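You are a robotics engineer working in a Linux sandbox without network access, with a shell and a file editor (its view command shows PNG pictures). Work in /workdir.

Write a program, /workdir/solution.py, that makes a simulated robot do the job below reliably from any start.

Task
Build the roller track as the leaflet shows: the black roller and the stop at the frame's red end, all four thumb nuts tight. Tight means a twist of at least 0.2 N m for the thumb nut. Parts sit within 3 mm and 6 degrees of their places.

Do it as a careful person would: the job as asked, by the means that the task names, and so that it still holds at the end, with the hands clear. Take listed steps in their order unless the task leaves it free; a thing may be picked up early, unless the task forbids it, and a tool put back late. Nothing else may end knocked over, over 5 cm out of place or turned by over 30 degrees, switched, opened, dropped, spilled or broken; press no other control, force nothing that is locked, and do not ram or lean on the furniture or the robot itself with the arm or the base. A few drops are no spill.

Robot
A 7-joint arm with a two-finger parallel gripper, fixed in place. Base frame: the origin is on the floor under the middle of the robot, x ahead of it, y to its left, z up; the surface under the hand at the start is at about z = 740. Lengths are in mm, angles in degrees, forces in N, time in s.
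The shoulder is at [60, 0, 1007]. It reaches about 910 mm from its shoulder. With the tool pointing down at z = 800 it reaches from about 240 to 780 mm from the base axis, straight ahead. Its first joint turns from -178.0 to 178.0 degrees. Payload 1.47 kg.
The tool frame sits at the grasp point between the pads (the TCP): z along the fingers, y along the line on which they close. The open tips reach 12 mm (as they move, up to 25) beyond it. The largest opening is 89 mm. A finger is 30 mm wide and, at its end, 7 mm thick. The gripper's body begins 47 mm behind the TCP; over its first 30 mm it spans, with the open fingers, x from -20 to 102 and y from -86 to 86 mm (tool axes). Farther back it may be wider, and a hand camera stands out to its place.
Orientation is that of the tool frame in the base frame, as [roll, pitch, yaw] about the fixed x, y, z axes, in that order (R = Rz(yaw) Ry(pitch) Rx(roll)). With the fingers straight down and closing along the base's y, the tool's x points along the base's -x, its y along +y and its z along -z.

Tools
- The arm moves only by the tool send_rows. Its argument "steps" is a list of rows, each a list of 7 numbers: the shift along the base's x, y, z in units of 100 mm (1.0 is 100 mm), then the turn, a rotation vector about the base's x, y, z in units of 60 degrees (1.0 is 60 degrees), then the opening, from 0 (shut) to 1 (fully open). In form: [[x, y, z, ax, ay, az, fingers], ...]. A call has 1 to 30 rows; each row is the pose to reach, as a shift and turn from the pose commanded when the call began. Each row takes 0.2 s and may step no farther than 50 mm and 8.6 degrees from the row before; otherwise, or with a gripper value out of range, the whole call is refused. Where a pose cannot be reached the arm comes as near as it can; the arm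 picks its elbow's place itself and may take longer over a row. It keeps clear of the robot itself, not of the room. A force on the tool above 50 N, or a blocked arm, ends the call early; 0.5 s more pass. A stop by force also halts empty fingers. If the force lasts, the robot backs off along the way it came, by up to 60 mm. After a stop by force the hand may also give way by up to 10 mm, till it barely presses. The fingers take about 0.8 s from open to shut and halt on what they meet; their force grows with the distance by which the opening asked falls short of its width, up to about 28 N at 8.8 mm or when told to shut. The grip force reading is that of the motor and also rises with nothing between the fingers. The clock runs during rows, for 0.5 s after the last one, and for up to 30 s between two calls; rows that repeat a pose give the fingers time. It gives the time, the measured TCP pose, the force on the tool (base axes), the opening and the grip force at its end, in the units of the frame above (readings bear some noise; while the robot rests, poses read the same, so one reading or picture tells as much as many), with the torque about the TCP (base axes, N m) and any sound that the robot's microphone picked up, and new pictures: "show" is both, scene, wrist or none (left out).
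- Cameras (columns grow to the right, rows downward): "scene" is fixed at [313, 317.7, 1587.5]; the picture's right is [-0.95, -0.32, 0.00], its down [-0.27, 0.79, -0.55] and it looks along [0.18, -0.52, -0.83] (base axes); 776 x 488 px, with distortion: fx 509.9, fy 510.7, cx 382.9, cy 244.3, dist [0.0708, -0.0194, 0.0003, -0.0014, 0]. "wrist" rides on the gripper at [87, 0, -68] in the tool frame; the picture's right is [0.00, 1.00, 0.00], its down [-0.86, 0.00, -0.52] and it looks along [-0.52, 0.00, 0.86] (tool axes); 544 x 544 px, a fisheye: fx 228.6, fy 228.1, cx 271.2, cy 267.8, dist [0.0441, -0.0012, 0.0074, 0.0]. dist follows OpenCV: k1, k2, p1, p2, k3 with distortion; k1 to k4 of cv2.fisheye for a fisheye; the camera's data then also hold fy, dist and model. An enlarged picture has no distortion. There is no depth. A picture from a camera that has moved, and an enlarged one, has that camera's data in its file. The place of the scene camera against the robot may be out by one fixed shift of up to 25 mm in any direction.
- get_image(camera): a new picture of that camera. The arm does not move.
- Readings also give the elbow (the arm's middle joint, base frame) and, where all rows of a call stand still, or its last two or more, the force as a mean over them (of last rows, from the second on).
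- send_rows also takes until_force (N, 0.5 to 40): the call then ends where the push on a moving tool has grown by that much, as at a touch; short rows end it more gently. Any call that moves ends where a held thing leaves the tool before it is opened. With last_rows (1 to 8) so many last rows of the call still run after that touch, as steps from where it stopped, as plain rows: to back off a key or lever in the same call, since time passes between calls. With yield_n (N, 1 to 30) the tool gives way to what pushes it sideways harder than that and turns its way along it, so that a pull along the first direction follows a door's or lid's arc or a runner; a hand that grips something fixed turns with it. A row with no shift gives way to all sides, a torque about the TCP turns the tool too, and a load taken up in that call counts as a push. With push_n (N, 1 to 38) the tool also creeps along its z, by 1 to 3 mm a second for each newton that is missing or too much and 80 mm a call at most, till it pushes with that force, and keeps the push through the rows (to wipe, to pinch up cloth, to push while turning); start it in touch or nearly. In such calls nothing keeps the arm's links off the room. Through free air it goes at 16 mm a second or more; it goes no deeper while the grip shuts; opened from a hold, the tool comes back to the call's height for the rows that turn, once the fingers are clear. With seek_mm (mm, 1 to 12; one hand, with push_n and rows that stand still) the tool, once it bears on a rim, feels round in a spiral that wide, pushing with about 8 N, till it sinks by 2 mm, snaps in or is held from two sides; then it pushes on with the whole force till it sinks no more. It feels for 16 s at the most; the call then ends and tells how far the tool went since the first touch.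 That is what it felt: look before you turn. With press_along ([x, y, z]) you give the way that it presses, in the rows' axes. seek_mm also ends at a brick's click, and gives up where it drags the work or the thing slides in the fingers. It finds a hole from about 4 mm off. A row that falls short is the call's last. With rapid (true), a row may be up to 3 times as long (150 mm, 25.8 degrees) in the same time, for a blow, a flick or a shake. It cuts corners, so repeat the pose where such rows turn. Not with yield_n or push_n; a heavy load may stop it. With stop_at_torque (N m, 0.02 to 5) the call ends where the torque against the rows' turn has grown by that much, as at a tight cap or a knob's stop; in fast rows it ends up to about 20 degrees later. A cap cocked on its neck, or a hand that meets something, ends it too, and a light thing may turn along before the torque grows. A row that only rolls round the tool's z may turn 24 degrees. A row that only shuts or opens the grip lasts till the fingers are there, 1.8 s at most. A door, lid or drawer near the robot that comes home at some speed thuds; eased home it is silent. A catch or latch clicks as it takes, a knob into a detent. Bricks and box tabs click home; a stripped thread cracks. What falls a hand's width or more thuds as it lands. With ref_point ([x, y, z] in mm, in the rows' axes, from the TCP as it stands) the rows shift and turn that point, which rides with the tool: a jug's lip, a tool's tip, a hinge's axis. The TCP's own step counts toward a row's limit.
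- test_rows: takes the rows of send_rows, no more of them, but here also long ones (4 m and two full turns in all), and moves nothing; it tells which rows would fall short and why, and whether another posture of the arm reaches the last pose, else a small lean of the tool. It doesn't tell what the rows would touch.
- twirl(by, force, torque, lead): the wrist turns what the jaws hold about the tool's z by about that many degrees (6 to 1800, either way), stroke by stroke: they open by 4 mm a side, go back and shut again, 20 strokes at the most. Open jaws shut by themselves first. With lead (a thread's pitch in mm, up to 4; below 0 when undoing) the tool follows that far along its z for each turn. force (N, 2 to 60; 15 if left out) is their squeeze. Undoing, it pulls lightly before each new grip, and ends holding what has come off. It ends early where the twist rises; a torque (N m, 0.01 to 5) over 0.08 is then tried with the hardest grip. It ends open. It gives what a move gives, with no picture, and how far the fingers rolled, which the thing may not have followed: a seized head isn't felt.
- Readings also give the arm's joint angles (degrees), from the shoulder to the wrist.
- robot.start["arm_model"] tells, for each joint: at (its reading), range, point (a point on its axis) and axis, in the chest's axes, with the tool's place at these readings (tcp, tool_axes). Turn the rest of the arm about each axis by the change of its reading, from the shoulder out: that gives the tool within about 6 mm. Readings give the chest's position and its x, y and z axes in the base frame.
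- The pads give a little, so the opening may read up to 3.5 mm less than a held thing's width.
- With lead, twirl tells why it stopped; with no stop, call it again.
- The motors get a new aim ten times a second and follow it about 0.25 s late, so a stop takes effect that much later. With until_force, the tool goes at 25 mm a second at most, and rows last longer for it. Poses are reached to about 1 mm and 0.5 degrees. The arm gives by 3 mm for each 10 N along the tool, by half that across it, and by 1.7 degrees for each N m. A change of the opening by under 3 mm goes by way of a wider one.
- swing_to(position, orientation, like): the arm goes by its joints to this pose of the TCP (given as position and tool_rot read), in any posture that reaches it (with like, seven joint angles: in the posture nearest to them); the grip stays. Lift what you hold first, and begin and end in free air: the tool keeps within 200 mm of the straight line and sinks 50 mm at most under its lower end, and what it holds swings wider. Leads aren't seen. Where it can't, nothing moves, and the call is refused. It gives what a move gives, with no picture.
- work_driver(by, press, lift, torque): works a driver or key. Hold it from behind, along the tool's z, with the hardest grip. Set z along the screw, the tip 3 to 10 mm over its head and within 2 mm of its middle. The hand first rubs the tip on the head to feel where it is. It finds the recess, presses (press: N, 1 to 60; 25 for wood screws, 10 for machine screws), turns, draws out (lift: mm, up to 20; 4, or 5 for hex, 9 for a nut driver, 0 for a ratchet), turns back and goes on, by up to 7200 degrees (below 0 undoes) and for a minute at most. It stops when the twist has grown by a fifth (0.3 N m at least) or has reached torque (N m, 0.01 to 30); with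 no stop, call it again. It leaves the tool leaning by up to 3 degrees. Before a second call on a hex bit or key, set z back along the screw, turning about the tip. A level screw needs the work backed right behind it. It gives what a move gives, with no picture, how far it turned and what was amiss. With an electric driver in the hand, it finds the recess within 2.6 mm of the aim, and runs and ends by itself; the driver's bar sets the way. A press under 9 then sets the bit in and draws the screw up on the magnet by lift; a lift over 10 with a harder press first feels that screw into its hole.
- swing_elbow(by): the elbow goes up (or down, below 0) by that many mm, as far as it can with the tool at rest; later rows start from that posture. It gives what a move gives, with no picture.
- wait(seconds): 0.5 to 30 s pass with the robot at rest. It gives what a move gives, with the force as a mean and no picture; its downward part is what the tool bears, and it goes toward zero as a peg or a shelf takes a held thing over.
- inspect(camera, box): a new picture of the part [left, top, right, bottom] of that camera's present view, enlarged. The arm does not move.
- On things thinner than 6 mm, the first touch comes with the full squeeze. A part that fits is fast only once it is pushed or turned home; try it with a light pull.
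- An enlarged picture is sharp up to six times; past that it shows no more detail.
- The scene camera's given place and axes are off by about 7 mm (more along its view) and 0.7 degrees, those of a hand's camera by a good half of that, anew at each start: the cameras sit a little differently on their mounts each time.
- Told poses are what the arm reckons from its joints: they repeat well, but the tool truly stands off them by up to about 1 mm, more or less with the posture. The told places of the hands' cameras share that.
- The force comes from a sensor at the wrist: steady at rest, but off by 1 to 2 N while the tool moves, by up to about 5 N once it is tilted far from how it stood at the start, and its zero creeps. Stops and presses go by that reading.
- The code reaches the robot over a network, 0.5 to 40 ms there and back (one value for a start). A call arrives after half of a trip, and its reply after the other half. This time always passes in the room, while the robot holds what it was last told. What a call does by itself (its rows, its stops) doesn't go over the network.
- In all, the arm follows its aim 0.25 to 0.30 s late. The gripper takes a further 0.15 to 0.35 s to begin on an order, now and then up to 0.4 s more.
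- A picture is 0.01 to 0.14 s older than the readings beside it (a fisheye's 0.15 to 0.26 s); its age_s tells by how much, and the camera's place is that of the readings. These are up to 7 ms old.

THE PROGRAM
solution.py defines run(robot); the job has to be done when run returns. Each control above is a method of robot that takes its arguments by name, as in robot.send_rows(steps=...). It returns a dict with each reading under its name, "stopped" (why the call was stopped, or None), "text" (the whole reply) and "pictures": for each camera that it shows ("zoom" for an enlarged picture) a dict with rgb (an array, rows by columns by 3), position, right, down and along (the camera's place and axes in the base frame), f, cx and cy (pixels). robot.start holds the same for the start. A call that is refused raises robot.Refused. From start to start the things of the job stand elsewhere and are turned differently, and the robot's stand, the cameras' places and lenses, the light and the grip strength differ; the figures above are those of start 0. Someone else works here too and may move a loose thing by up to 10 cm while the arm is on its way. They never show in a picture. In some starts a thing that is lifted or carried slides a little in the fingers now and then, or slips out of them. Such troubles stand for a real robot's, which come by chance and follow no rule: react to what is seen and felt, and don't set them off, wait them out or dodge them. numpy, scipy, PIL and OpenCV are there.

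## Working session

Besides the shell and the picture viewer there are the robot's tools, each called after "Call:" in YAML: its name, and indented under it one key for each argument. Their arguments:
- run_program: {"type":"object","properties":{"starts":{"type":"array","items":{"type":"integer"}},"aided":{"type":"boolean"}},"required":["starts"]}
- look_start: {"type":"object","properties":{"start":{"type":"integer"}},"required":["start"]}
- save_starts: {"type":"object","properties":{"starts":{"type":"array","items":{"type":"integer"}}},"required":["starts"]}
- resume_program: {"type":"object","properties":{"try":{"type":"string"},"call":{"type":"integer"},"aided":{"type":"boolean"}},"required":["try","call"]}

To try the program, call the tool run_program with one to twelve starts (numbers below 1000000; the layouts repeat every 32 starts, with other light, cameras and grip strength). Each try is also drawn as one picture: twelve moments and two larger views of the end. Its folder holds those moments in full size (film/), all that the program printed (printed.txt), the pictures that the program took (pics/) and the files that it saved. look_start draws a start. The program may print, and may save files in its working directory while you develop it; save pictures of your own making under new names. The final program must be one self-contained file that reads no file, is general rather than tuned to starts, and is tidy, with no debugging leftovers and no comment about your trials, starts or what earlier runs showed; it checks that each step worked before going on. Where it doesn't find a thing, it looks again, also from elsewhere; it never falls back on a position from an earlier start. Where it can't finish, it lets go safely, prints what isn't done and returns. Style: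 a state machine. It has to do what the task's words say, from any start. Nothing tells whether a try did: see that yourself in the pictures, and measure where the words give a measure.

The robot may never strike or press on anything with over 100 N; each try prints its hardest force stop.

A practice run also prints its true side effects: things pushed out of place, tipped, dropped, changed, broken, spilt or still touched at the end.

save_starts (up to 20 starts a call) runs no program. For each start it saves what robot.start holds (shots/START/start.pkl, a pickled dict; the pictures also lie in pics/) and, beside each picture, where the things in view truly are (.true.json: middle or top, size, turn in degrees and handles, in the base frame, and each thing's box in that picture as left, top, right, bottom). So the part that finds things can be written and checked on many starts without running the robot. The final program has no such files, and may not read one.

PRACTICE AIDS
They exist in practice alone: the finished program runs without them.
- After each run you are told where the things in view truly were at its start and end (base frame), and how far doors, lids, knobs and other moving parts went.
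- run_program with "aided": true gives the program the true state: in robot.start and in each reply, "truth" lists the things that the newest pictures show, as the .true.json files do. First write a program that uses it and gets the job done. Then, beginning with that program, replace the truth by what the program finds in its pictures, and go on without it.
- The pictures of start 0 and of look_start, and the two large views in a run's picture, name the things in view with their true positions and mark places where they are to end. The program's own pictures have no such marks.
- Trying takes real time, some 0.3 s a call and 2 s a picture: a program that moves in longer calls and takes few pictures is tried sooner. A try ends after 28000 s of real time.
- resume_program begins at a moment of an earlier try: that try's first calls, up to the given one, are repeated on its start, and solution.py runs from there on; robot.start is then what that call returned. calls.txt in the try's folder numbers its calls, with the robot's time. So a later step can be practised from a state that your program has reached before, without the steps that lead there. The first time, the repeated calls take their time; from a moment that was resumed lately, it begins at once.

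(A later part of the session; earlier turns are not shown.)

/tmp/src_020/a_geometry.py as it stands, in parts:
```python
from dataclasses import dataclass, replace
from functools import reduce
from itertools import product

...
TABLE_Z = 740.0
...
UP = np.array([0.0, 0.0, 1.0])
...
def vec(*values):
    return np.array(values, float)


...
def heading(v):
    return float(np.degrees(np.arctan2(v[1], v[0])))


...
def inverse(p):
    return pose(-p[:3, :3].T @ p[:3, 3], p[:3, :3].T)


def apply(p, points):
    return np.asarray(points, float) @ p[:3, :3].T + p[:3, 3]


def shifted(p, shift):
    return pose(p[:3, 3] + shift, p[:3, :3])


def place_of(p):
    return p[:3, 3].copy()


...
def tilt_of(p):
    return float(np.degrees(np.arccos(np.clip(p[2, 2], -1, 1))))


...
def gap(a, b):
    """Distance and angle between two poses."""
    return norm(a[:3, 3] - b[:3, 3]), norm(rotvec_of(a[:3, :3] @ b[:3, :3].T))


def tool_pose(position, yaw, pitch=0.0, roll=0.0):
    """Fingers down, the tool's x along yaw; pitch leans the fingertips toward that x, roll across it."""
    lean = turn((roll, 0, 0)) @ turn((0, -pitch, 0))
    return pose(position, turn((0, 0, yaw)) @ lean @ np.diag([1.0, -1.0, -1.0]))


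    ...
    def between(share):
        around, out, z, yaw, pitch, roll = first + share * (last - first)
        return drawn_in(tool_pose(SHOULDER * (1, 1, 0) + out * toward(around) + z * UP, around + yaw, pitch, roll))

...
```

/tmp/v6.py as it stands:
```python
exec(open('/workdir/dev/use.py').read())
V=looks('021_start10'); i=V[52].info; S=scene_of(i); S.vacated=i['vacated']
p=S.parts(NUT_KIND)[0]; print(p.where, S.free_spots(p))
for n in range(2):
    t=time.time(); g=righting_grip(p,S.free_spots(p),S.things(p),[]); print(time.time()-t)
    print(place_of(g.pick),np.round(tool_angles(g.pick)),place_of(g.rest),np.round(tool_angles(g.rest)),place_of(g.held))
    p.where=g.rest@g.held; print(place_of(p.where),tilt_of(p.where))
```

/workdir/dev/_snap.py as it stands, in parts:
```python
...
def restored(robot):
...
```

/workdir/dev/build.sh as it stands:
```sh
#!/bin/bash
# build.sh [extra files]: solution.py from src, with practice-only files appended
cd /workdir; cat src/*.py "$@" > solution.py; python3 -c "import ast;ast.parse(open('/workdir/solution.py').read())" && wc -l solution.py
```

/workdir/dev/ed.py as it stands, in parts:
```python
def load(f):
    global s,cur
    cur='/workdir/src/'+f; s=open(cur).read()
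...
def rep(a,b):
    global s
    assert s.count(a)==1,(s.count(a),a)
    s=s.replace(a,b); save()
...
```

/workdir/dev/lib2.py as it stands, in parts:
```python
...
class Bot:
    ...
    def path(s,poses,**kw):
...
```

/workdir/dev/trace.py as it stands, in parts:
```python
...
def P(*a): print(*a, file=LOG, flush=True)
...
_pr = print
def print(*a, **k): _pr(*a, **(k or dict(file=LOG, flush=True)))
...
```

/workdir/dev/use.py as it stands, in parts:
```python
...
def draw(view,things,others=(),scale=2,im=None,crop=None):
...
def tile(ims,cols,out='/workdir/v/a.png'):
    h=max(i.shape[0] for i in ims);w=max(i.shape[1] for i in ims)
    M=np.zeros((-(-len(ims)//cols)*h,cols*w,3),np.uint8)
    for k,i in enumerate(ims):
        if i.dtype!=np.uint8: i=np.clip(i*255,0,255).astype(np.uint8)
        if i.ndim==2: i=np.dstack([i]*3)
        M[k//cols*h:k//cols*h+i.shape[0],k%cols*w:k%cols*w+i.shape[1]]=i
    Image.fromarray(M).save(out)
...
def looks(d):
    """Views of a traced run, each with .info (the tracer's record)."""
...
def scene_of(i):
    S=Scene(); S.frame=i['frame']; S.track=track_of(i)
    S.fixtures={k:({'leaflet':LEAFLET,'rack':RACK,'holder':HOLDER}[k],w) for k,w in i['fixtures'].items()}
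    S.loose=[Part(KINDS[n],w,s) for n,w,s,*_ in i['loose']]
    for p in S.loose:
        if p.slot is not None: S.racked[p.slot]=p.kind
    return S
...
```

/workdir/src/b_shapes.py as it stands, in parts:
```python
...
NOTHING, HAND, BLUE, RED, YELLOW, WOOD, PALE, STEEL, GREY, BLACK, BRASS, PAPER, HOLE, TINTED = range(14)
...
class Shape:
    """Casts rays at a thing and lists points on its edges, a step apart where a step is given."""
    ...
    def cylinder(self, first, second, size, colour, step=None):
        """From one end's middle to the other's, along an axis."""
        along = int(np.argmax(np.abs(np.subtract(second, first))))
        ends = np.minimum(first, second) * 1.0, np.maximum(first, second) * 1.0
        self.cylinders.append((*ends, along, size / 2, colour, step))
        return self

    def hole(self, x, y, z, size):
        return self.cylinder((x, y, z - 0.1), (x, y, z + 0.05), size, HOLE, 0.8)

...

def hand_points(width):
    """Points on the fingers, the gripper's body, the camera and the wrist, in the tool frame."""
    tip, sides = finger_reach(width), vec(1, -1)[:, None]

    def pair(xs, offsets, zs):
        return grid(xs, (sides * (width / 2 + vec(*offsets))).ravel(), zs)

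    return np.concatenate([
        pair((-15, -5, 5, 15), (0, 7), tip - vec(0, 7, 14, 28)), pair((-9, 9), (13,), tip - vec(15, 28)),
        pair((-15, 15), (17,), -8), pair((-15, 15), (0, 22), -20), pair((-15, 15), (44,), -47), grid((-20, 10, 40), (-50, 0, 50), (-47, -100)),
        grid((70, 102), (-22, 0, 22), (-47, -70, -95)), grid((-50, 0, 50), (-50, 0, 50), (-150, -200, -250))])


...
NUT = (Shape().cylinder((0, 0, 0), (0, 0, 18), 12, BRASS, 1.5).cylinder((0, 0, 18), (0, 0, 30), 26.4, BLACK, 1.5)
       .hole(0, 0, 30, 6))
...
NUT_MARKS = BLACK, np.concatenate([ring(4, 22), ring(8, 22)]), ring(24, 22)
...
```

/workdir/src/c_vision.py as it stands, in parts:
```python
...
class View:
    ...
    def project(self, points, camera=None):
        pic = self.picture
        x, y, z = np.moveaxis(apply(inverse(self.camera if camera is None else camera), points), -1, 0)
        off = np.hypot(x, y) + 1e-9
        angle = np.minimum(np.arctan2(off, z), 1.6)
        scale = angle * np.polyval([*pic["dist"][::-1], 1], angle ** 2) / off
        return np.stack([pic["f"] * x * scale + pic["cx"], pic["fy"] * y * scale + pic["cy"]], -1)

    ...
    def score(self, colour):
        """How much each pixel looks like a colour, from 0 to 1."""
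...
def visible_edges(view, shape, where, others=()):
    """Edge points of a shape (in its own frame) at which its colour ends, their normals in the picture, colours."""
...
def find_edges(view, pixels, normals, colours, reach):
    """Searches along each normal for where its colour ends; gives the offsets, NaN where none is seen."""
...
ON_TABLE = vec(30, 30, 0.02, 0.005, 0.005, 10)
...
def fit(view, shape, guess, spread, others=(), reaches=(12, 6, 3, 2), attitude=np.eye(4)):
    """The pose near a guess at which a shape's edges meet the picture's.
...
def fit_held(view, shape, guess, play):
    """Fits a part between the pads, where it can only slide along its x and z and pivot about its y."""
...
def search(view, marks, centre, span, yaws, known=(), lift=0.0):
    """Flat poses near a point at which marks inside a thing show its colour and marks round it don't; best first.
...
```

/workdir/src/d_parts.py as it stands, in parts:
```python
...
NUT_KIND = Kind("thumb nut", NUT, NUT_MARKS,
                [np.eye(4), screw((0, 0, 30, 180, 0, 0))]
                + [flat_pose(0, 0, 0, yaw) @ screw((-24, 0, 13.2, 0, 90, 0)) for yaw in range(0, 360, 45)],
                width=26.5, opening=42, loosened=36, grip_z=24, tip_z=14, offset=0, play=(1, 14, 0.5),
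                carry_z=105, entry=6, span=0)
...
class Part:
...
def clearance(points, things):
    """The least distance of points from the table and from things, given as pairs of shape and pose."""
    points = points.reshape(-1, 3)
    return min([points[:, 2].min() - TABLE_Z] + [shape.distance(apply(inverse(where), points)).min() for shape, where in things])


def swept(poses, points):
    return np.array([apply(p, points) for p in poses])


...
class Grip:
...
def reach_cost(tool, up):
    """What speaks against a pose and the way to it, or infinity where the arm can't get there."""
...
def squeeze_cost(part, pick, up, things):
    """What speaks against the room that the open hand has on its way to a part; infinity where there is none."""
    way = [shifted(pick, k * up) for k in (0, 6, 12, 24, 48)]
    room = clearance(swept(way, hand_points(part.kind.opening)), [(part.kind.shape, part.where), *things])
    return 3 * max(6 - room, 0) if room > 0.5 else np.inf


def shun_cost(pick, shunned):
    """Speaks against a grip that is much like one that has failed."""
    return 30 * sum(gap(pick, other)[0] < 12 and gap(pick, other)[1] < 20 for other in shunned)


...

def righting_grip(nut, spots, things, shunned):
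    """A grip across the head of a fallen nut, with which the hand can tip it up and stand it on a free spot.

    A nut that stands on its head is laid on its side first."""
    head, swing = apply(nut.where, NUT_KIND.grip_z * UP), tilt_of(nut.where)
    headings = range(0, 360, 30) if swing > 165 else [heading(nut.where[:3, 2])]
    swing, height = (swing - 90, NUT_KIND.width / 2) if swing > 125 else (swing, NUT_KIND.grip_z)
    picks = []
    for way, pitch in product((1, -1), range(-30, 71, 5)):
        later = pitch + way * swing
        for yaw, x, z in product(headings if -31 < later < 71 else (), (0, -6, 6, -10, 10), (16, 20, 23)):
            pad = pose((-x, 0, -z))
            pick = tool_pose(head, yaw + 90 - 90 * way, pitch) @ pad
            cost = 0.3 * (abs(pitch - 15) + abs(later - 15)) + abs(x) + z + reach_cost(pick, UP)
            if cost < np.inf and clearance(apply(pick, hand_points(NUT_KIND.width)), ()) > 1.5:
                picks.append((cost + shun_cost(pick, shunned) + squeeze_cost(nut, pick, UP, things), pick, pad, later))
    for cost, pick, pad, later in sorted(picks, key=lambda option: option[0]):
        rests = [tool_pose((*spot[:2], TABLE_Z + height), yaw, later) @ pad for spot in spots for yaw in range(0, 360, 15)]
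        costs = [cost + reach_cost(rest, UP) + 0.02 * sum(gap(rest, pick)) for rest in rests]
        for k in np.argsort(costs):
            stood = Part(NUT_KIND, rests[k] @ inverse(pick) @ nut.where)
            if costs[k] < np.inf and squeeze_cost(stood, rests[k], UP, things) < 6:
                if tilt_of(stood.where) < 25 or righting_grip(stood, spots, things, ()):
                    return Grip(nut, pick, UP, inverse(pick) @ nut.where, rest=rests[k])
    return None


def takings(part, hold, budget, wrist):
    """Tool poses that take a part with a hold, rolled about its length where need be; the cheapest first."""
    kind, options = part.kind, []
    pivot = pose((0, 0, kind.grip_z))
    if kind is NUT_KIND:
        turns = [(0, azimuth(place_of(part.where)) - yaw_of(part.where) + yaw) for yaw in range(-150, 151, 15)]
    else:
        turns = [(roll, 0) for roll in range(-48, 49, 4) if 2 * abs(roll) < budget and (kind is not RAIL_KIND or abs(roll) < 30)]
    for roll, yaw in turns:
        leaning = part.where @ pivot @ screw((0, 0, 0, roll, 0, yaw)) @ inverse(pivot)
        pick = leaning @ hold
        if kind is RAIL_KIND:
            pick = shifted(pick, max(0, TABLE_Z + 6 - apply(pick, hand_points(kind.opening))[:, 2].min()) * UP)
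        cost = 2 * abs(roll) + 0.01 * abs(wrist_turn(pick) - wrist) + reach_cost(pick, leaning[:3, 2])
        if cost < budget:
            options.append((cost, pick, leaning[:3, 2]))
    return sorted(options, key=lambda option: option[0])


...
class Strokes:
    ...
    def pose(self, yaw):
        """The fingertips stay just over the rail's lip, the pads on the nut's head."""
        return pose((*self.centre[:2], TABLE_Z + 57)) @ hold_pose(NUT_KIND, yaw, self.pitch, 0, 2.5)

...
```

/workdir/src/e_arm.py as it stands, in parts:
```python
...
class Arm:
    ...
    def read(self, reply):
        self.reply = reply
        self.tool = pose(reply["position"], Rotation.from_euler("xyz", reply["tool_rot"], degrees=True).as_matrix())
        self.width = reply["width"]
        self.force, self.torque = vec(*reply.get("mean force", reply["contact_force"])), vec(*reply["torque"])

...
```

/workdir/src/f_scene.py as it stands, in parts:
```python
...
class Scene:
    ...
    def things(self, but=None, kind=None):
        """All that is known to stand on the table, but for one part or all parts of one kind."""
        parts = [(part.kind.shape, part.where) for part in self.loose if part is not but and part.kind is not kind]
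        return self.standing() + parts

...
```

```bash
cd /workdir; cat > /tmp/e.py <<'EOF'
exec(open('/workdir/dev/ed.py').read())
load('d_parts.py')
between('def righting_grip(','def takings(','''def tipping_picks(nut, swing, things, shunned):
    """Grips across a nut's head from which the hand can tip it up by an angle: cost, pose, pads, pitch afterwards."""
    head, picks = apply(nut.where, NUT_KIND.grip_z * UP), []
    headings = range(0, 360, 30) if tilt_of(nut.where) > 165 else [heading(nut.where[:3, 2])]
    for way, pitch in product((1, -1), range(-30, 71, 5)):
        later = pitch + way * swing
        for yaw, x, z in product(headings if -31 < later < 71 else (), (0, -6, 6, -11, 11), (16, 20, 23)):
            pads = pose((-x, 0, -z))
            pick = tool_pose(head, yaw + 90 - 90 * way, pitch) @ pads
            cost = 0.3 * (abs(pitch - 15) + abs(later - 15)) + abs(x) + z + reach_cost(pick, UP)
            if cost < np.inf and headroom(pick, NUT_KIND.width) > 1.5:
                picks.append((cost + shun_cost(pick, shunned) + squeeze_cost(nut, pick, UP, things), pick, pads, later))
    return sorted((option for option in picks if option[0] < np.inf), key=lambda option: option[0])


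def tipping_grips(nut, upright, spots, things, shunned=()):
    """Grips with which a fallen nut can be put on a free spot, upright or on its side; the cheapest first."""
    swing, height = tilt_of(nut.where) - 90 * (not upright), NUT_KIND.grip_z if upright else NUT_KIND.width / 2
    options = []
    for cost, pick, pads, later in tipping_picks(nut, swing, things, shunned):
        short = max(0, 2 - headroom(tool_pose((0, 0, TABLE_Z + height), 0, later) @ pads, NUT_KIND.width))
        for spot, yaw in product(spots if short < (0.5 if upright else 14) else (), range(0, 360, 30)):
            rest = tool_pose((*spot[:2], TABLE_Z + height + short), yaw, later) @ pads
            options.append((cost + short + reach_cost(rest, UP) + 0.02 * sum(gap(rest, pick)), pick, rest))
    for cost, pick, rest in sorted(options, key=lambda option: option[0]):
        held = inverse(pick) @ nut.where
        if cost < np.inf and squeeze_cost(Part(NUT_KIND, rest @ held), rest, UP, things) < 13:
            yield Grip(nut, pick, UP, held, rest=rest)


def righting_grip(nut, spots, things, shunned):
    """A grip that stands a fallen nut up, or else one that lays it so that the next grip can; or None."""
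    for grip in tipping_grips(nut, True, spots, things, shunned):
        return grip
    for grip in islice(tipping_grips(nut, False, spots, things, shunned), 40):
        laid = Part(NUT_KIND, shifted(grip.rest @ grip.held, (0, 0, 0)))
        if next(tipping_grips(laid, True, spots, things), None):
            return grip
    return None


''')
rep('''def swept(poses''','''def headroom(tool, width):
    """How far the hand's lowest point is over the table."""
    return clearance(apply(tool, hand_points(width)), ())


def swept(poses''')
rep('''            pick = shifted(pick, max(0, TABLE_Z + 6 - apply(pick, hand_points(kind.opening))[:, 2].min()) * UP)''','''            pick = shifted(pick, max(0, 6 - headroom(pick, kind.opening)) * UP)''')
load('a_geometry.py')
rep('from itertools import product','from itertools import islice, product')
rep('from functools import reduce','from functools import lru_cache, reduce')
load('b_shapes.py')
rep('def hand_points(width):','@lru_cache(maxsize=16)\ndef hand_points(width):')
EOF
python3 /tmp/e.py; python3 /tmp/v6.py
```

```text
[[   1.     -0.01   -0.    246.65]
 [  -0.01   -1.      0.   -324.67]
 [  -0.     -0.     -1.    770.  ]
 [   0.      0.      0.      1.  ]] [array([ 250.58, -400.66,  740.  ]), array([ 233.59, -483.12,  740.  ]), array([ 246.65, -324.67,  746.  ])]
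1.284036636352539
[ 228.8  -324.67  764.2 ] [ 0. 70. -0.] [ 246.65 -342.88  771.1 ] [-90. -20.  -0.] [11.55  0.   14.79]
[ 246.65 -348.67  753.25] 90.00000823298109
0.43673253059387207
[ 246.65 -314.95  774.1 ] [ 90. -25.  -0.] [ 228.6  -335.1   773.72] [30. 65. -0.] [-21.75   0.    33.14]
[ 246.65 -324.67  740.  ] 0.0
```

```bash
cd /workdir; sed -i 's/laid = Part(NUT_KIND, shifted(grip.rest @ grip.held, (0, 0, 0)))/laid = Part(NUT_KIND, grip.rest @ grip.held)/' src/d_parts.py; cat dev/layouts.py; cat dev/x.py; grep -n "LOOK 5[0-3]" -A3 runs/021_start10/log.txt | cut -c1-220; grep -n "^==" runs/021_start10/log.txt | sed -n '95,125p' | cut -c1-150
```

```text
exec(open('/workdir/dev/use.py').read())
exec(open('/workdir/dev/truth.py').read())
def need(T):
    z=T[:3,2]; c=T[:3,3]-246.8*z-SHOULDER; a=c@z; return np.hypot(a,np.sqrt(c@c-a*a)-76)
def layout(n):
    T=truth(n); f=T['track frame'][0]
    F=flat_pose(*(vec(*f['centre'])-3*toward(f['yaw']))[:2],740,f['yaw'])
    br=T['brake roller'][0]; rc=np.mean([r['centre'] for r in T['steel roller']+[br]],0)
    return dict(F=F,rack=flat_pose(*rc[:2],740,br['yaw']+90),rails=[tpose(t) for t in T['guide rail']],stop=tpose(T['end stop'][0],dyaw=90),nuts=[vec(*t['centre']) for t in T['thumb nut']],leaf=T.get('roller track leaflet',[None])[0])
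def rectp(W,a,b): return apply(W,[[-a,-b,0],[a,-b,0],[a,b,0],[-a,b,0]])[:,:2]
def run(robot):
    B = restored(robot); a = B.arm; S = B.scene
    try:
        seat = S.frame @ B.step.seat; goal = seat @ inverse(B.held); R = seat[:3, :3]
        hover = shifted(goal, 34 * UP)
        for off in ((0, 0, 20), (0, -55, 20), (0, 50, 20), (0, 50, 0), (0, 0, 0)):
            B.glide(straight(a.aim, shifted(hover, R @ vec(*off)))); v = a.look()
        px = v.project(apply(a.tool @ B.held, [(110, 21, 4)]))[0]
        a.robot.inspect(camera='wrist', box=[int(px[0] - 45), int(px[1] - 75), int(px[0] + 45), int(px[1] + 15)])
        def attempt(dx, dy, dyaw=0):
            g = seat @ flat_pose(dx, dy, 0, dyaw) @ inverse(B.held)
            B.glide(straight(a.aim, shifted(g, 19 * UP))); rel = six(inverse(seat) @ a.tool @ B.held)
            a.press(shifted(g, 8 * UP), 2.0)
            P('TRY', dx, dy, dyaw, 'at', rel.round(2), 'end', six(inverse(seat) @ a.tool @ B.held).round(2), 'stopped' if a.reply['stopped'] else 'IN', a.force, a.torque @ R)
            B.glide(straight(a.aim, shifted(a.aim, 12 * UP), 6))
        for dx, dy in ((0, 0), (0, 1), (0, -1), (0, 2), (0, -2), (1, 0), (-1, 0), (2, 0), (-2, 0), (1.5, 1.5), (-1.5, 1.5), (1.5, -1.5), (-1.5, -1.5)):
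            attempt(dx, dy)
        g = seat @ flat_pose(2, 2.5, 0, 0) @ inverse(B.held)
        B.glide(straight(a.aim, shifted(g, 19 * UP))); a.press(shifted(g, 8 * UP), 2.0)
        a.send([a.aim], rest=1, push_n=8, seek_mm=5, press_along=[0, 0, -1]); P(a.reply['text']); P(six(inverse(seat) @ a.tool @ B.held).round(2)); a.look()
    except Exception: P(traceback.format_exc())
def six(w): return np.r_[place_of(w), rotvec_of(w[:3, :3])]
515:  #307 LOOK 50
516-      fit track q0.71 s80 (429.3 -366.3 739.9 | -0.01 -0.00 93.90) moved (-0.1 0.0 -0.1 | -0.01 -0.00 0.06) 0.1s
517-      fit NUT q0.86 s72 (327.2 -263.7 801.7 | -0.26 -0.06 -86.10) moved (0.7 1.1 1.8 | -0.27 -0.07 0.00) 0.0s
518-      fit NUT q0.87 s74 (326.9 -263.4 801.0 | -0.21 -0.09 -86.10) moved (0.4 0.9 7.1 | -0.22 -0.09 0.00) 0.0s
--
584:  #365 LOOK 51
585-      fit track q0.95 s100 (429.2 -366.1 740.0 | -0.00 0.00 93.93) moved (0.2 0.1 -0.0 | -0.00 0.00 0.03) 0.1s
586-      parts 0.2s
587-      strays 7.3s S(246.7 -324.7 770.0 | -180.00 0.00 -0.38)
--
589:  #367 LOOK 52
590-      fit track q0.89 s211 (429.0 -366.5 739.3 | 0.01 -0.08 93.78) moved (-0.4 0.2 -0.7 | 0.01 -0.08 -0.16) 0.2s
591-      parts 0.2s S(246.7 -324.7 770.0 | -180.00 0.00 -0.38)
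592-  #368 t715.0 n8  [ 294.2 -232.2 1130.3] [-44.9  25.1   0.1] e [-0.1  0.2  0.3] F [0.1 1.1 0.1] T [-0.12  0.09 -0.05] w 35.6 0.0 q [  84   59 -153  136   36   78  -33] S351  
593:  #369 LOOK 53
594-      fit track q0.79 s268 (430.3 -364.7 740.0 | 0.01 -0.00 93.93) moved (1.8 -1.4 -0.0 | 0.01 -0.00 0.16) 0.2s
595-      parts 0.1s
596-      strays 8.2s S(489.1 -505.0 818.1 | 165.06 79.54 -100.06)
622:== hunt | thumb nut on the near rail at the plain end 
676:== recover | thumb nut on the near rail at the plain end 
679:== hunt | thumb nut on the near rail at the plain end 
718:== approach | thumb nut on the near rail at the plain end 
729:== recover | thumb nut on the near rail at the plain end 
732:== hunt | thumb nut on the near rail at the plain end 
738:== approach | thumb nut on the near rail at the plain end 
749:== recover | thumb nut on the near rail at the plain end 
752:== hunt | thumb nut on the near rail at the plain end 
806:== recover | thumb nut on the near rail at the plain end 
809:== hunt | thumb nut on the near rail at the plain end 
843:== approach | thumb nut on the near rail at the plain end 
850:== recover | thumb nut on the near rail at the plain end 
853:== hunt | thumb nut on the near rail at the plain end 
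887:== approach | thumb nut on the near rail at the plain end 
894:== recover | thumb nut on the near rail at the plain end 
897:== hunt | thumb nut on the near rail at the plain end 
936:== approach | thumb nut on the near rail at the plain end 
943:== recover | thumb nut on the near rail at the plain end 
946:== hunt | thumb nut on the near rail at the plain end 
952:== approach | thumb nut on the near rail at the plain end 
963:== recover | thumb nut on the near rail at the plain end 
966:== hunt | thumb nut on the near rail at the plain end 
997:== approach | thumb nut on the near rail at the plain end 
1004:== recover | thumb nut on the near rail at the plain end 
1007:== hunt | thumb nut on the near rail at the plain end 
1059:== recover | thumb nut on the near rail at the plain end 
1062:== hunt | thumb nut on the near rail at the plain end 
```

```bash
cd /workdir; sed -n '572,586p' runs/021_start10/log.txt | cut -c1-200; python3 dev/snap.py 021_start10 51; cat > dev/x.py <<'EOF'
def run(robot):
    B = restored(robot)
    B.find_frame = B.approach
    try: B.run()
    except Exception: P(traceback.format_exc()); _pr(traceback.format_exc()[-400:])
    P('END', B.arm.reply['time']); _pr('done', sum(s.done for s in B.steps))
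EOF
dev/build.sh dev/trace.py dev/_snap.py dev/x.py
```

```text
  #358 t684.6 n1  [ 325.6 -262.7  839. ] [15.4  0.2 -0.3] e [ 0.2 -1.1  0.6] F [ 2.9 -2.5  0.1] T [-0.07  0.03  0.17] w 26.4 27.4 q [  80   11 -124  147   14   39  -71] S306  
  #359 t685.7 n1  [ 325.5 -261.4  838.2] [15.4 -0.1  0.2] e [ 0.1  0.2 -0.2] F [ 1.2 -0.8  0. ] T [-0.06  0.03  0.01] w 35.6 0.0 q [  80   10 -123  147   13   40  -70] S308  
  #360 t687.5 n5 rapid=True [ 326.5 -263.6  839.7] [75.5 -0.1  0. ] e [ 0.7 -0.6  0.5] F [0.6 0.1 0.1] T [-0.03  0.1   0.01] w 35.6 0.0 q [  88    8 -132  147   10   40 -127] S309  
  #361 t688.8 n2  [ 326.1 -262.9  869.1] [75.4 -0.1  0. ] e [ 0.3  0.1 -0.1] F [0.2 0.4 0.1] T [-0.04  0.03  0.01] w 35.6 0.1 q [  89   14 -134  145   14   46 -131] S317  
== approach | thumb nut on the near rail at the plain end 
!! SETBACK no part is in sight that the hand can take
Setback at thumb nut on the near rail at the plain end: no part is in sight that the hand can take.
== recover | thumb nut on the near rail at the plain end 
  #362 t689.5 n1  [ 326.1 -262.8  868.9] [75.4 -0.1  0. ] e [ 0.2  0.2 -0.3] F [ 0.2  0.2 -0.1] T [-0.04  0.04  0.01] w 35.6 0.0 q [  89   14 -134  145   14   46 -131] S317  
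  #363 t691.1 n3  [ 325.7 -263.   919.1] [75.4 -0.1  0. ] e [-0.2 -0.  -0.1] F [0.3 0.4 0.2] T [-0.05  0.05  0.01] w 35.6 0.1 q [  92   20 -138  140   16   56 -133] S337  
== hunt | thumb nut on the near rail at the plain end 
  #364 t695.6 n18  [ 290.4 -227.8  890.3] [-44.5   1.9  -0.1] e [-0.1 -0.   0.3] F [0.5 0.4 0. ] T [-0.07  0.08  0.01] w 35.6 0.0 q [  77   42 -124  152   41   60  -32] S272  
  #365 LOOK 51
      fit track q0.95 s100 (429.2 -366.1 740.0 | -0.00 0.00 93.93) moved (0.2 0.1 -0.0 | -0.00 0.00 0.03) 0.1s
      parts 0.2s
call 365 hunt thumb nut on the near rail at the plain end
1780 solution.py
```

Call:
resume_program:
  try: "021_start10"
  call: 364
  aided: true

```text
start 10: the program ran to its end; ended at 2297 s after 241 calls; force stops 0; side effects: none; picture: runs/022_start10/film.png
truly, at the start (base frame, mm): track frame middle [429.0, -363.0, 773.0], turned 94.0 degrees; steel roller middle [267.0, -61.0, 763.0], turned -2.0 degrees; steel roller middle [320.0, -63.0, 763.0], turned -2.0 degrees; steel roller middle [426.0, -67.0, 763.0], turned -2.0 degrees; steel roller middle [479.0, -68.0, 763.0], turned -2.0 degrees; steel roller middle [532.0, -70.0, 763.0], turned -2.0 degrees; steel roller middle [585.0, -72.0, 763.0], turned -2.0 degrees; brake roller middle [373.0, -65.0, 763.0], turned -2.0 degrees; end stop middle [386.0, -782.0, 774.0], turned -65.0 degrees; guide rail middle [426.0, -621.0, 750.0], turned -3.0 degrees; guide rail middle [405.0, -686.0, 750.0], turned 0.0 degrees; thumb nut middle [270.0, -333.0, 755.0], turned -81.0 degrees; thumb nut middle [270.0, -238.0, 755.0], turned -29.0 degrees; thumb nut middle [250.0, -400.0, 755.0], turned -161.0 degrees; thumb nut middle [234.0, -482.0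, 755.0], turned -32.0 degrees; roller rack middle [425.0, -66.0, 755.0], turned -2.0 degrees
truly, at the end (base frame, mm): track frame middle [429.0, -363.0, 773.0], turned 94.0 degrees; steel roller middle [439.0, -520.0, 781.0], turned -86.0 degrees; steel roller middle [437.0, -476.0, 781.0], turned -86.0 degrees; steel roller middle [434.0, -433.0, 781.0], turned -86.0 degrees; steel roller middle [431.0, -389.0, 781.0], turned -86.0 degrees; steel roller middle [428.0, -345.0, 781.0], turned -86.0 degrees; steel roller middle [425.0, -301.0, 781.0], turned -86.0 degrees; brake roller middle [422.0, -256.0, 781.0], turned -86.0 degrees; end stop middle [419.0, -213.0, 797.0], turned -86.0 degrees; guide rail middle [520.0, -359.0, 800.0], turned -86.0 degrees; guide rail middle [337.0, -373.0, 800.0], turned 94.0 degrees; thumb nut middle [246.0, -325.0, 755.0], turned 68.0 degrees; thumb nut middle [518.0, -250.0, 809.0], turned -66.0 degrees; thumb nut middle [532.0, -470.0, 809.0], turned -168.0 degrees; thumb nut middle [326.0, -263.0, 809.0], turned -31.0 degrees; roller track leaflet middle [762.0, -442.0, 873.0], turned -89.0 degrees
 picture = self.robot.get_image(camera="wrist")["pictures"]["wrist"]
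              ~~~~~~~~~~~~~~~~~~~~^^^^^^^^^^^^^^^^
  File "solution.py", line 1694, in call
    if s.last and s.last.get('time', 0) - s.start.get('time', 0) > WATCHDOG: raise RuntimeError('watchdog')
                                                                             ^^^^^^^^^^^^^^^^^^^^^^^^^^^^^^
RuntimeError: watchdog

done 13
```

```bash
cd /workdir; grep -v "^  #.* t[0-9]" runs/022_start10/log.txt | head -90 | cut -c1-220
```

```text
== approach | thumb nut on the near rail at the plain end 
!! SETBACK no part is in sight that the hand can take
Setback at thumb nut on the near rail at the plain end: no part is in sight that the hand can take.
== recover | thumb nut on the near rail at the plain end 
== hunt | thumb nut on the near rail at the plain end 
  #4 LOOK 0
      fit track q0.97 s106 (428.9 -366.4 739.9 | -0.01 0.01 93.82) moved (-0.1 0.4 -0.1 | -0.01 0.01 -0.08) 0.1s
      parts 0.2s
      strays 9.4s
  #6 LOOK 1
      fit track q0.85 s198 (429.3 -366.2 739.3 | 0.01 -0.08 93.79) moved (0.2 -0.4 -0.7 | 0.01 -0.08 -0.03) 0.2s
      parts 0.2s
      strays 6.5s
  #8 LOOK 2
      fit track q0.77 s256 (430.2 -363.6 740.0 | 0.02 0.00 93.94) moved (2.5 -1.1 -0.0 | 0.02 0.00 0.15) 0.2s
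      parts 0.2s
      strays 9.4s
  #10 LOOK 3
      fit track q0.76 s144 (429.6 -365.9 739.9 | -0.01 -0.01 93.72) moved (-2.3 0.8 -0.1 | -0.01 -0.01 -0.22) 0.2s
      parts 0.2s
      strays 11.3s
  #12 LOOK 4
      fit track q0.80 s189 (429.8 -365.9 739.8 | 0.00 -0.01 93.93) moved (0.0 -0.3 -0.2 | 0.00 -0.01 0.21) 0.2s
      parts 0.2s
      strays 9.5s
  #14 LOOK 5
      fit track q0.43 s49 (429.4 -364.7 739.9 | -0.01 -0.00 93.80) moved (1.2 0.3 -0.1 | -0.01 -0.00 -0.13) 0.1s
      parts 0.2s
      strays 4.7s
  #16 LOOK 6
      fit track q0.87 s396 (430.8 -366.3 739.8 | 0.01 -0.01 93.90) moved (-0.5 -0.9 -0.2 | 0.01 -0.01 -0.03) 0.2s
      parts 0.2s
      strays 9.7s
  #18 LOOK 7
      fit track q0.87 s232 (430.0 -366.7 739.9 | 0.02 -0.01 94.04) moved (-0.4 0.8 -0.1 | 0.02 -0.01 0.14) 0.2s
      parts 0.2s
      strays 9.5s
  #20 LOOK 8
      fit track q0.97 s188 (429.8 -367.5 739.9 | 0.01 -0.01 93.81) moved (-0.8 0.3 -0.1 | 0.01 -0.01 -0.23) 0.2s
      parts 0.2s
      strays 9.9s
  #22 LOOK 9
      fit track q1.00 s38 (429.4 -367.6 740.0 | 0.00 0.00 93.78) moved (-0.0 0.4 -0.0 | 0.00 0.00 -0.03) 0.1s
      parts 0.2s
      strays 13.8s
  #25 LOOK 10
      fit track q0.93 s367 (431.7 -367.2 739.9 | 0.00 -0.01 93.90) moved (0.2 -1.9 -0.1 | 0.00 -0.01 0.09) 0.2s
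      parts 0.3s
      strays 13.5s
  #27 LOOK 11
      fit track q0.89 s127 (431.5 -367.0 740.0 | 0.00 -0.00 94.05) moved (0.2 0.1 -0.0 | 0.00 -0.00 0.15) 0.1s
      parts 0.2s
      strays 11.1s
!! SETBACK no such part was found within reach
Setback at thumb nut on the near rail at the plain end: no such part was found within reach.
== recover | thumb nut on the near rail at the plain end 
== hunt | thumb nut on the near rail at the plain end 
  #31 LOOK 12
      fit track q0.96 s104 (428.9 -366.8 739.9 | -0.01 0.00 93.79) moved (0.4 2.6 -0.1 | -0.01 0.00 -0.26) 0.1s
      parts 0.2s
      strays 8.2s
  #33 LOOK 13
      fit track q0.89 s210 (428.8 -366.2 739.2 | 0.01 -0.08 93.76) moved (0.6 0.0 -0.8 | 0.01 -0.08 -0.03) 0.2s
      parts 0.2s
      strays 9.4s
  #35 LOOK 14
      fit track q0.76 s249 (429.9 -363.1 740.0 | 0.01 -0.00 93.88) moved (3.0 -1.3 -0.0 | 0.01 -0.00 0.12) 0.2s
      parts 0.2s
      strays 6.6s
  #37 LOOK 15
      fit track q0.82 s166 (429.9 -365.6 739.9 | -0.00 -0.01 93.76) moved (-2.5 0.2 -0.1 | -0.00 -0.01 -0.12) 0.2s
      parts 0.2s
      strays 10.0s
  #39 LOOK 16
      fit track q0.79 s186 (429.8 -366.4 739.9 | 0.00 -0.01 93.91) moved (-0.8 0.1 -0.1 | 0.00 -0.01 0.15) 0.2s
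      parts 0.1s
      strays 10.7s
  #41 LOOK 17
      fit track q0.46 s61 (429.5 -365.5 739.9 | -0.01 -0.01 93.80) moved (1.0 0.2 -0.1 | -0.01 -0.01 -0.11) 0.2s
      parts 0.2s
      strays 5.4s
  #43 LOOK 18
      fit track q0.87 s396 (430.8 -366.3 739.8 | 0.01 -0.01 93.93) moved (0.1 -1.1 -0.2 | 0.01 -0.01 0.02) 0.2s
      parts 0.2s
      strays 9.4s
  #45 LOOK 19
      fit track q0.89 s244 (430.4 -366.4 739.9 | 0.01 -0.01 94.00) moved (-0.1 0.4 -0.1 | 0.01 -0.01 0.08) 0.1s
      parts 0.2s
      strays 9.0s
  #47 LOOK 20
```

```bash
cd /workdir; cat > /tmp/v8.py <<'EOF'
exec(open('/workdir/dev/use.py').read())
V=looks('022_start10'); ims=[]
W=pose((246.3,-324.8,740))@NUT_KIND.attitudes[1]
for k in (0,1,2,3,4,6,7,8):
    v=V[k]; S=scene_of(v.info)
    f=fit(v,NUT,pose((246.3,-324.8,740)),ON_TABLE,S.things(),(6,3,2),NUT_KIND.attitudes[1])
    print(k,f.share,f.support,place_of(f.where),gap(W,v.camera)[0])
    px=v.project(place_of(W)[None]-15*UP)[0]
    im=draw(v,[(NUT,f.where)],S.things(),6); x,y=(px*6).astype(int); 
    raw=cv2.resize(v.picture['rgb'],None,fx=6,fy=6,interpolation=cv2.INTER_CUBIC)
    ims+= [a[max(y-150,0):y+150,max(x-150,0):x+150] for a in (raw,im)]
tile(ims,4)
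EOF
python3 /tmp/v8.py
```

```text
0 0.8791208791208791 74.5 [ 246.34 -324.42  770.  ] 216.11005652289867
1 0.0 0.0 [ 246.3 -324.8  770. ] 291.69588714056755
2 0.6551724137931034 28.0 [ 247.41 -325.47  770.  ] 472.59757860095004
3 0.0 0.0 [ 246.3 -324.8  770. ] 532.3833721957407
4 0.5733333333333334 27.0 [ 247.03 -323.97  770.  ] 560.7324888128102
6 0.7058823529411765 38.0 [ 246.64 -325.88  770.  ] 480.7671509493224
7 0.0 0.0 [ 246.3 -324.8  770. ] 543.0458239033912
8 0.0 0.0 [ 246.3 -324.8  770. ] 685.7111268262889
```

View /workdir/v/a.png

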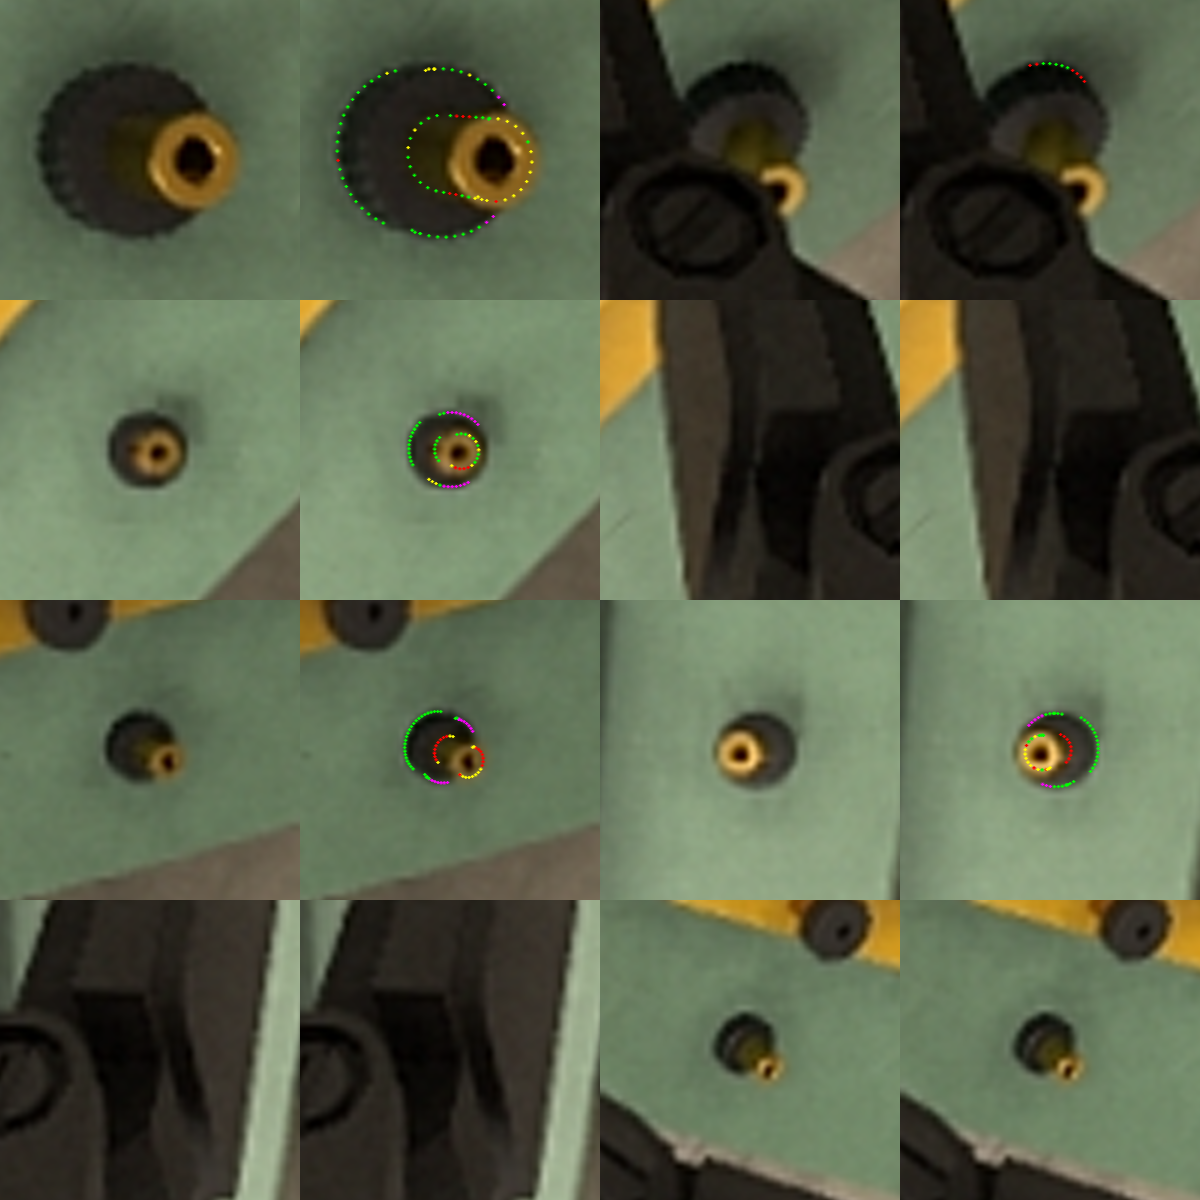

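```bash
cd /workdir; cat > /tmp/v8.py <<'EOF'
exec(open('/workdir/dev/use.py').read())
V=looks('022_start10')
for k,c,span in ((0,vec(290,-228,0),200),(2,vec(330,-270,0),300),(4,vec(250,-300,0),300),(6,vec(250,-300,0),300)):
    v=V[k]; S=scene_of(v.info); known=S.things()
    for lift in (0,22,48):
        print(k,lift,[(tuple(place_of(g)[:2].astype(int).tolist()),round(s,2)) for g,s in search(v,NUT_MARKS,c,span,[0],known,lift)])
ims=[]
for k in (0,2):
    v=V[k]; ims+=[v.picture['rgb'],v.score(BLACK)]
tile(ims,2)
EOF
python3 /tmp/v8.py
```

```text
0 0 [((370, -236), 0.71), ((190, -156), 0.63), ((194, -184), 0.55), ((146, -28), 0.54), ((254, -320), 0.51), ((458, -228), 0.48), ((98, -84), 0.45), ((190, -132), 0.42)]
0 22 [((366, -236), 0.65), ((202, -164), 0.63), ((166, -56), 0.57), ((446, -232), 0.55), ((126, -100), 0.48), ((262, -312), 0.47), ((206, -188), 0.42), ((390, -236), 0.42)]
0 48 [((218, -172), 0.64), ((358, -240), 0.57), ((190, -92), 0.55), ((266, -304), 0.46), ((222, -196), 0.46), ((158, -128), 0.45), ((218, -132), 0.4), ((422, -236), 0.4)]
2 0 [((370, -234), 0.78), ((502, -506), 0.71), ((382, -514), 0.71), ((434, -510), 0.66), ((466, -230), 0.62), ((478, -506), 0.59), ((182, -174), 0.57), ((374, -374), 0.57)]
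2 22 [((362, -238), 0.79), ((390, -502), 0.72), ((494, -494), 0.69), ((430, -498), 0.64), ((374, -370), 0.61), ((190, -182), 0.6), ((462, -230), 0.59), ((390, -326), 0.58)]
2 48 [((362, -238), 0.79), ((386, -486), 0.7), ((482, -482), 0.69), ((122, 26), 0.64), ((422, -486), 0.62), ((198, -186), 0.6), ((366, -282), 0.58), ((378, -366), 0.57)]
4 0 [((502, -516), 0.64), ((426, -520), 0.59), ((382, -524), 0.57), ((366, -432), 0.54), ((90, -68), 0.54), ((498, -468), 0.54), ((186, -68), 0.52), ((114, -68), 0.5)]
4 22 [((494, -492), 0.6), ((378, -504), 0.58), ((422, -500), 0.57), ((198, -68), 0.54), ((106, -68), 0.54), ((130, -68), 0.52), ((494, -452), 0.52), ((370, -416), 0.5)]
4 48 [((494, -468), 0.6), ((378, -476), 0.59), ((422, -476), 0.53), ((210, -68), 0.52), ((126, -68), 0.51), ((490, -428), 0.5), ((446, -472), 0.47), ((370, -352), 0.47)]
6 0 [((410, -508), 0.72), ((526, -504), 0.68), ((474, -504), 0.6), ((10, -60), 0.55), ((506, -216), 0.53), ((2, -28), 0.49), ((446, -504), 0.47), ((458, -172), 0.45)]
6 22 [((506, -496), 0.69), ((394, -500), 0.69), ((458, -496), 0.57), ((6, -56), 0.56), ((18, -80), 0.55), ((422, -500), 0.52), ((490, -224), 0.51), ((174, -592), 0.48)]
6 48 [((482, -488), 0.66), ((382, -492), 0.65), ((22, -96), 0.56), ((442, -488), 0.53), ((170, -584), 0.52), ((406, -492), 0.51), ((470, -232), 0.5), ((14, -72), 0.48)]
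```

View /workdir/v/a.png

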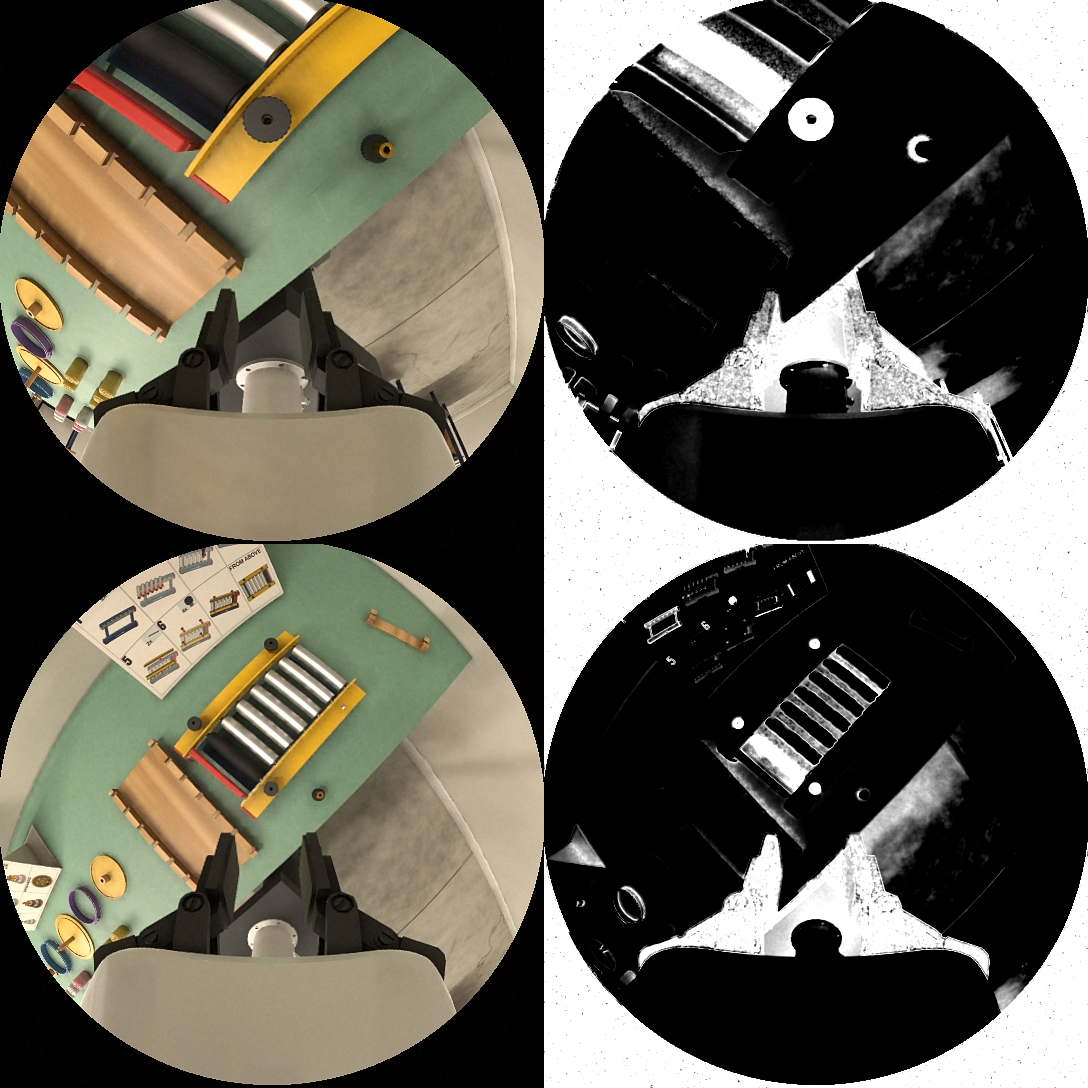

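```bash
cd /workdir; cat > /tmp/v9.py <<'EOF'
exec(open('/workdir/dev/use.py').read())
ims=[]
for d in ('021_start12','021_start17','021_start18','021_start21'):
    V=looks(d); n=0
    for v in V:
        i=v.info
        if 'nut' in i['step'] and i['state']=='align':
            W=fit_held(v,NUT,v.tool@i['held'],NUT_KIND.play).where
            px=v.project(apply(W,[[0,0,15]]))[0]
            P_,N_,C_=visible_edges(v,NUT,W); o=find_edges(v,v.project(apply(W,P_)),N_,C_,3)
            b=(C_==BRASS); side=b&(P_[:,2]>0.5)&(P_[:,2]<17.5)
            print(d,'side',np.round(o[side],1),'end',np.round(np.nanmedian(o[b&(P_[:,2]<.5)]),2),'mm/px',round(gap(W,v.camera)[0]/228,2))
            im=draw(v,[(NUT,W)],(),5); x,y=(px*5).astype(int)
            n+=1
            if n<3: ims+= [im[max(y-170,0):y+170,max(x-150,0):x+150]]
tile(ims,4)
EOF
python3 /tmp/v9.py
```

```text
021_start12 side [0.9 1.5] end 0.55 mm/px 0.59
021_start12 side [2.5 0.6] end 0.3 mm/px 0.6
021_start12 side [1.3 1.2] end 0.68 mm/px 0.6
021_start12 side [1.5 1.3] end 0.91 mm/px 0.6
021_start17 side [] end 1.35 mm/px 0.62
021_start17 side [2.1 1.8] end 0.99 mm/px 0.61
021_start17 side [] end 0.86 mm/px 0.6
021_start17 side [] end 0.56 mm/px 0.6
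021_start18 side [2.4 0.2] end 0.46 mm/px 0.6
021_start18 side [1.6 2.3] end 1.21 mm/px 0.6
021_start18 side [0.7 2.2] end 0.59 mm/px 0.6
021_start18 side [1.5 1.2] end 0.7 mm/px 0.6
021_start21 side [] end nan mm/px 0.65
021_start21 side [2.3 0.5] end 0.55 mm/px 0.63
021_start21 side [1.1 1.5] end 1.28 mm/px 0.62
021_start21 side [1.3 0.9] end 0.73 mm/px 0.62
numpy/lib/_nanfunctions_impl.py:1214: RuntimeWarning: Mean of empty slice
  return np.nanmean(a, axis, out=out, keepdims=keepdims)
```

View /workdir/v/a.png

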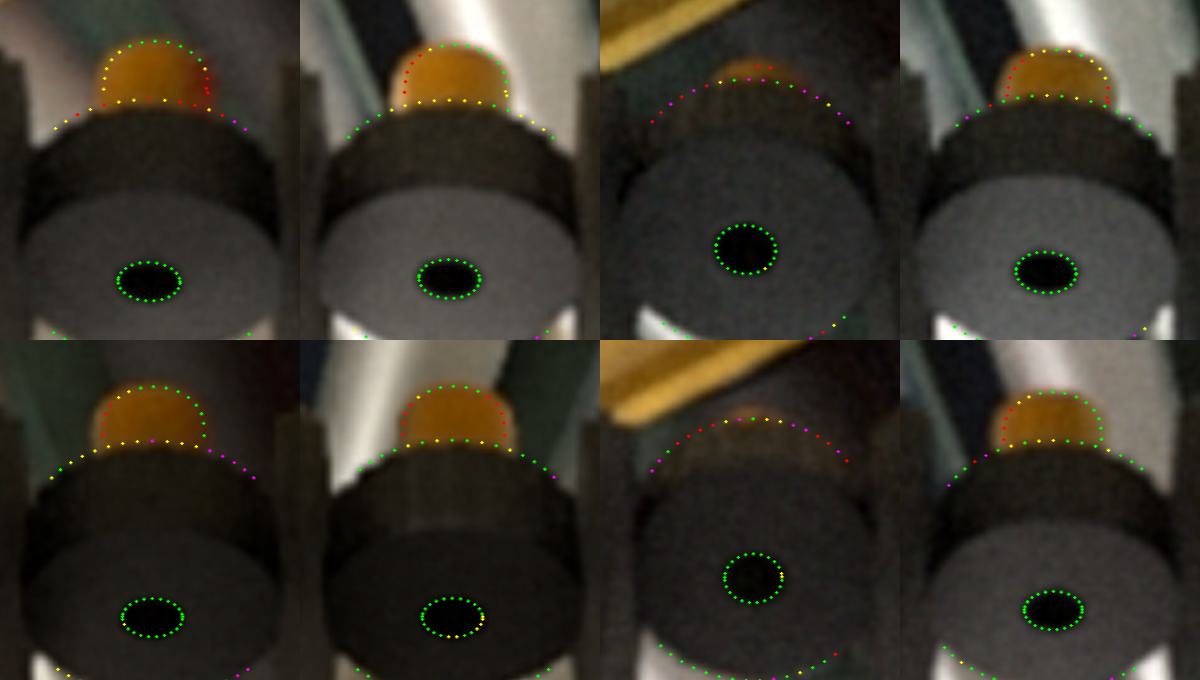

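```bash
cd /workdir; cat > /tmp/v9.py <<'EOF'
exec(open('/workdir/dev/use.py').read())
D=[]
for d in sorted(glob.glob('/workdir/runs/021_start*')):
    for v in looks(os.path.basename(d)):
        i=v.info
        if 'nut' in i['step'] and i['state'] in('align','approach'): D.append(v)
def nut(sh,z0,hd=26.4): return (Shape().cylinder((0, 0, 0), (0, 0, z0), sh, BRASS, 1.5).cylinder((0, 0, z0), (0, 0, 30), hd, BLACK, 1.5).hole(0, 0, 30, 6))
for sh,z0,hd in ((12,18,26.4),(13.5,18,26.4),(13.5,19,26.4),(13.5,20,26.4),(14,19,26.4),(13.5,19,27),(13,19.5,26.6)):
    N=nut(sh,z0,hd); a=[];b=[];e=[]
    for v in D:
        i=v.info
        if i['state']=='align':
            f=fit_held(v,N,v.tool@i['held'],NUT_KIND.play); a.append(f.share)
            e.append(np.r_[(inverse(v.tool@i['held'])@f.where)[:3,3]])
        else:
            for n,w,*_ in i['loose']:
                if n=='thumb nut' and gap(w,v.camera)[0]<250:
                    f=fit(v,N,w,ON_TABLE,(),(8,4,2))
                    if f.share: b.append(f.share)
    print(sh,z0,hd,'held',np.percentile(a,[5,50]),'table',np.percentile(b,[5,50]),np.mean(e,0),np.std(e,0))
EOF
python3 /tmp/v9.py
```

```text
12 18 26.4 held [0.73 0.87] table [0.18 0.94] [-0.42 -0.29  0.14] [0.56 0.36 0.54]
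13.5 18 26.4 held [0.76 0.92] table [0.16 0.93] [-0.63 -0.25  0.05] [0.66 0.37 0.35]
13.5 19 26.4 held [0.75 0.92] table [0.16 0.9 ] [-0.39 -0.25  0.07] [0.65 0.36 0.42]
13.5 20 26.4 held [0.66 0.77] table [0.18 0.84] [-0.36 -0.25  0.18] [0.57 0.36 0.54]
14 19 26.4 held [0.75 0.88] table [0.16 0.89] [-0.39 -0.25  0.08] [0.65 0.36 0.45]
13.5 19 27 held [0.75 0.92] table [0.17 0.94] [-0.43 -0.25  0.05] [0.65 0.37 0.35]
13 19.5 26.6 held [0.76 0.91] table [0.18 0.91] [-0.15 -0.26  0.22] [0.57 0.36 0.61]
```

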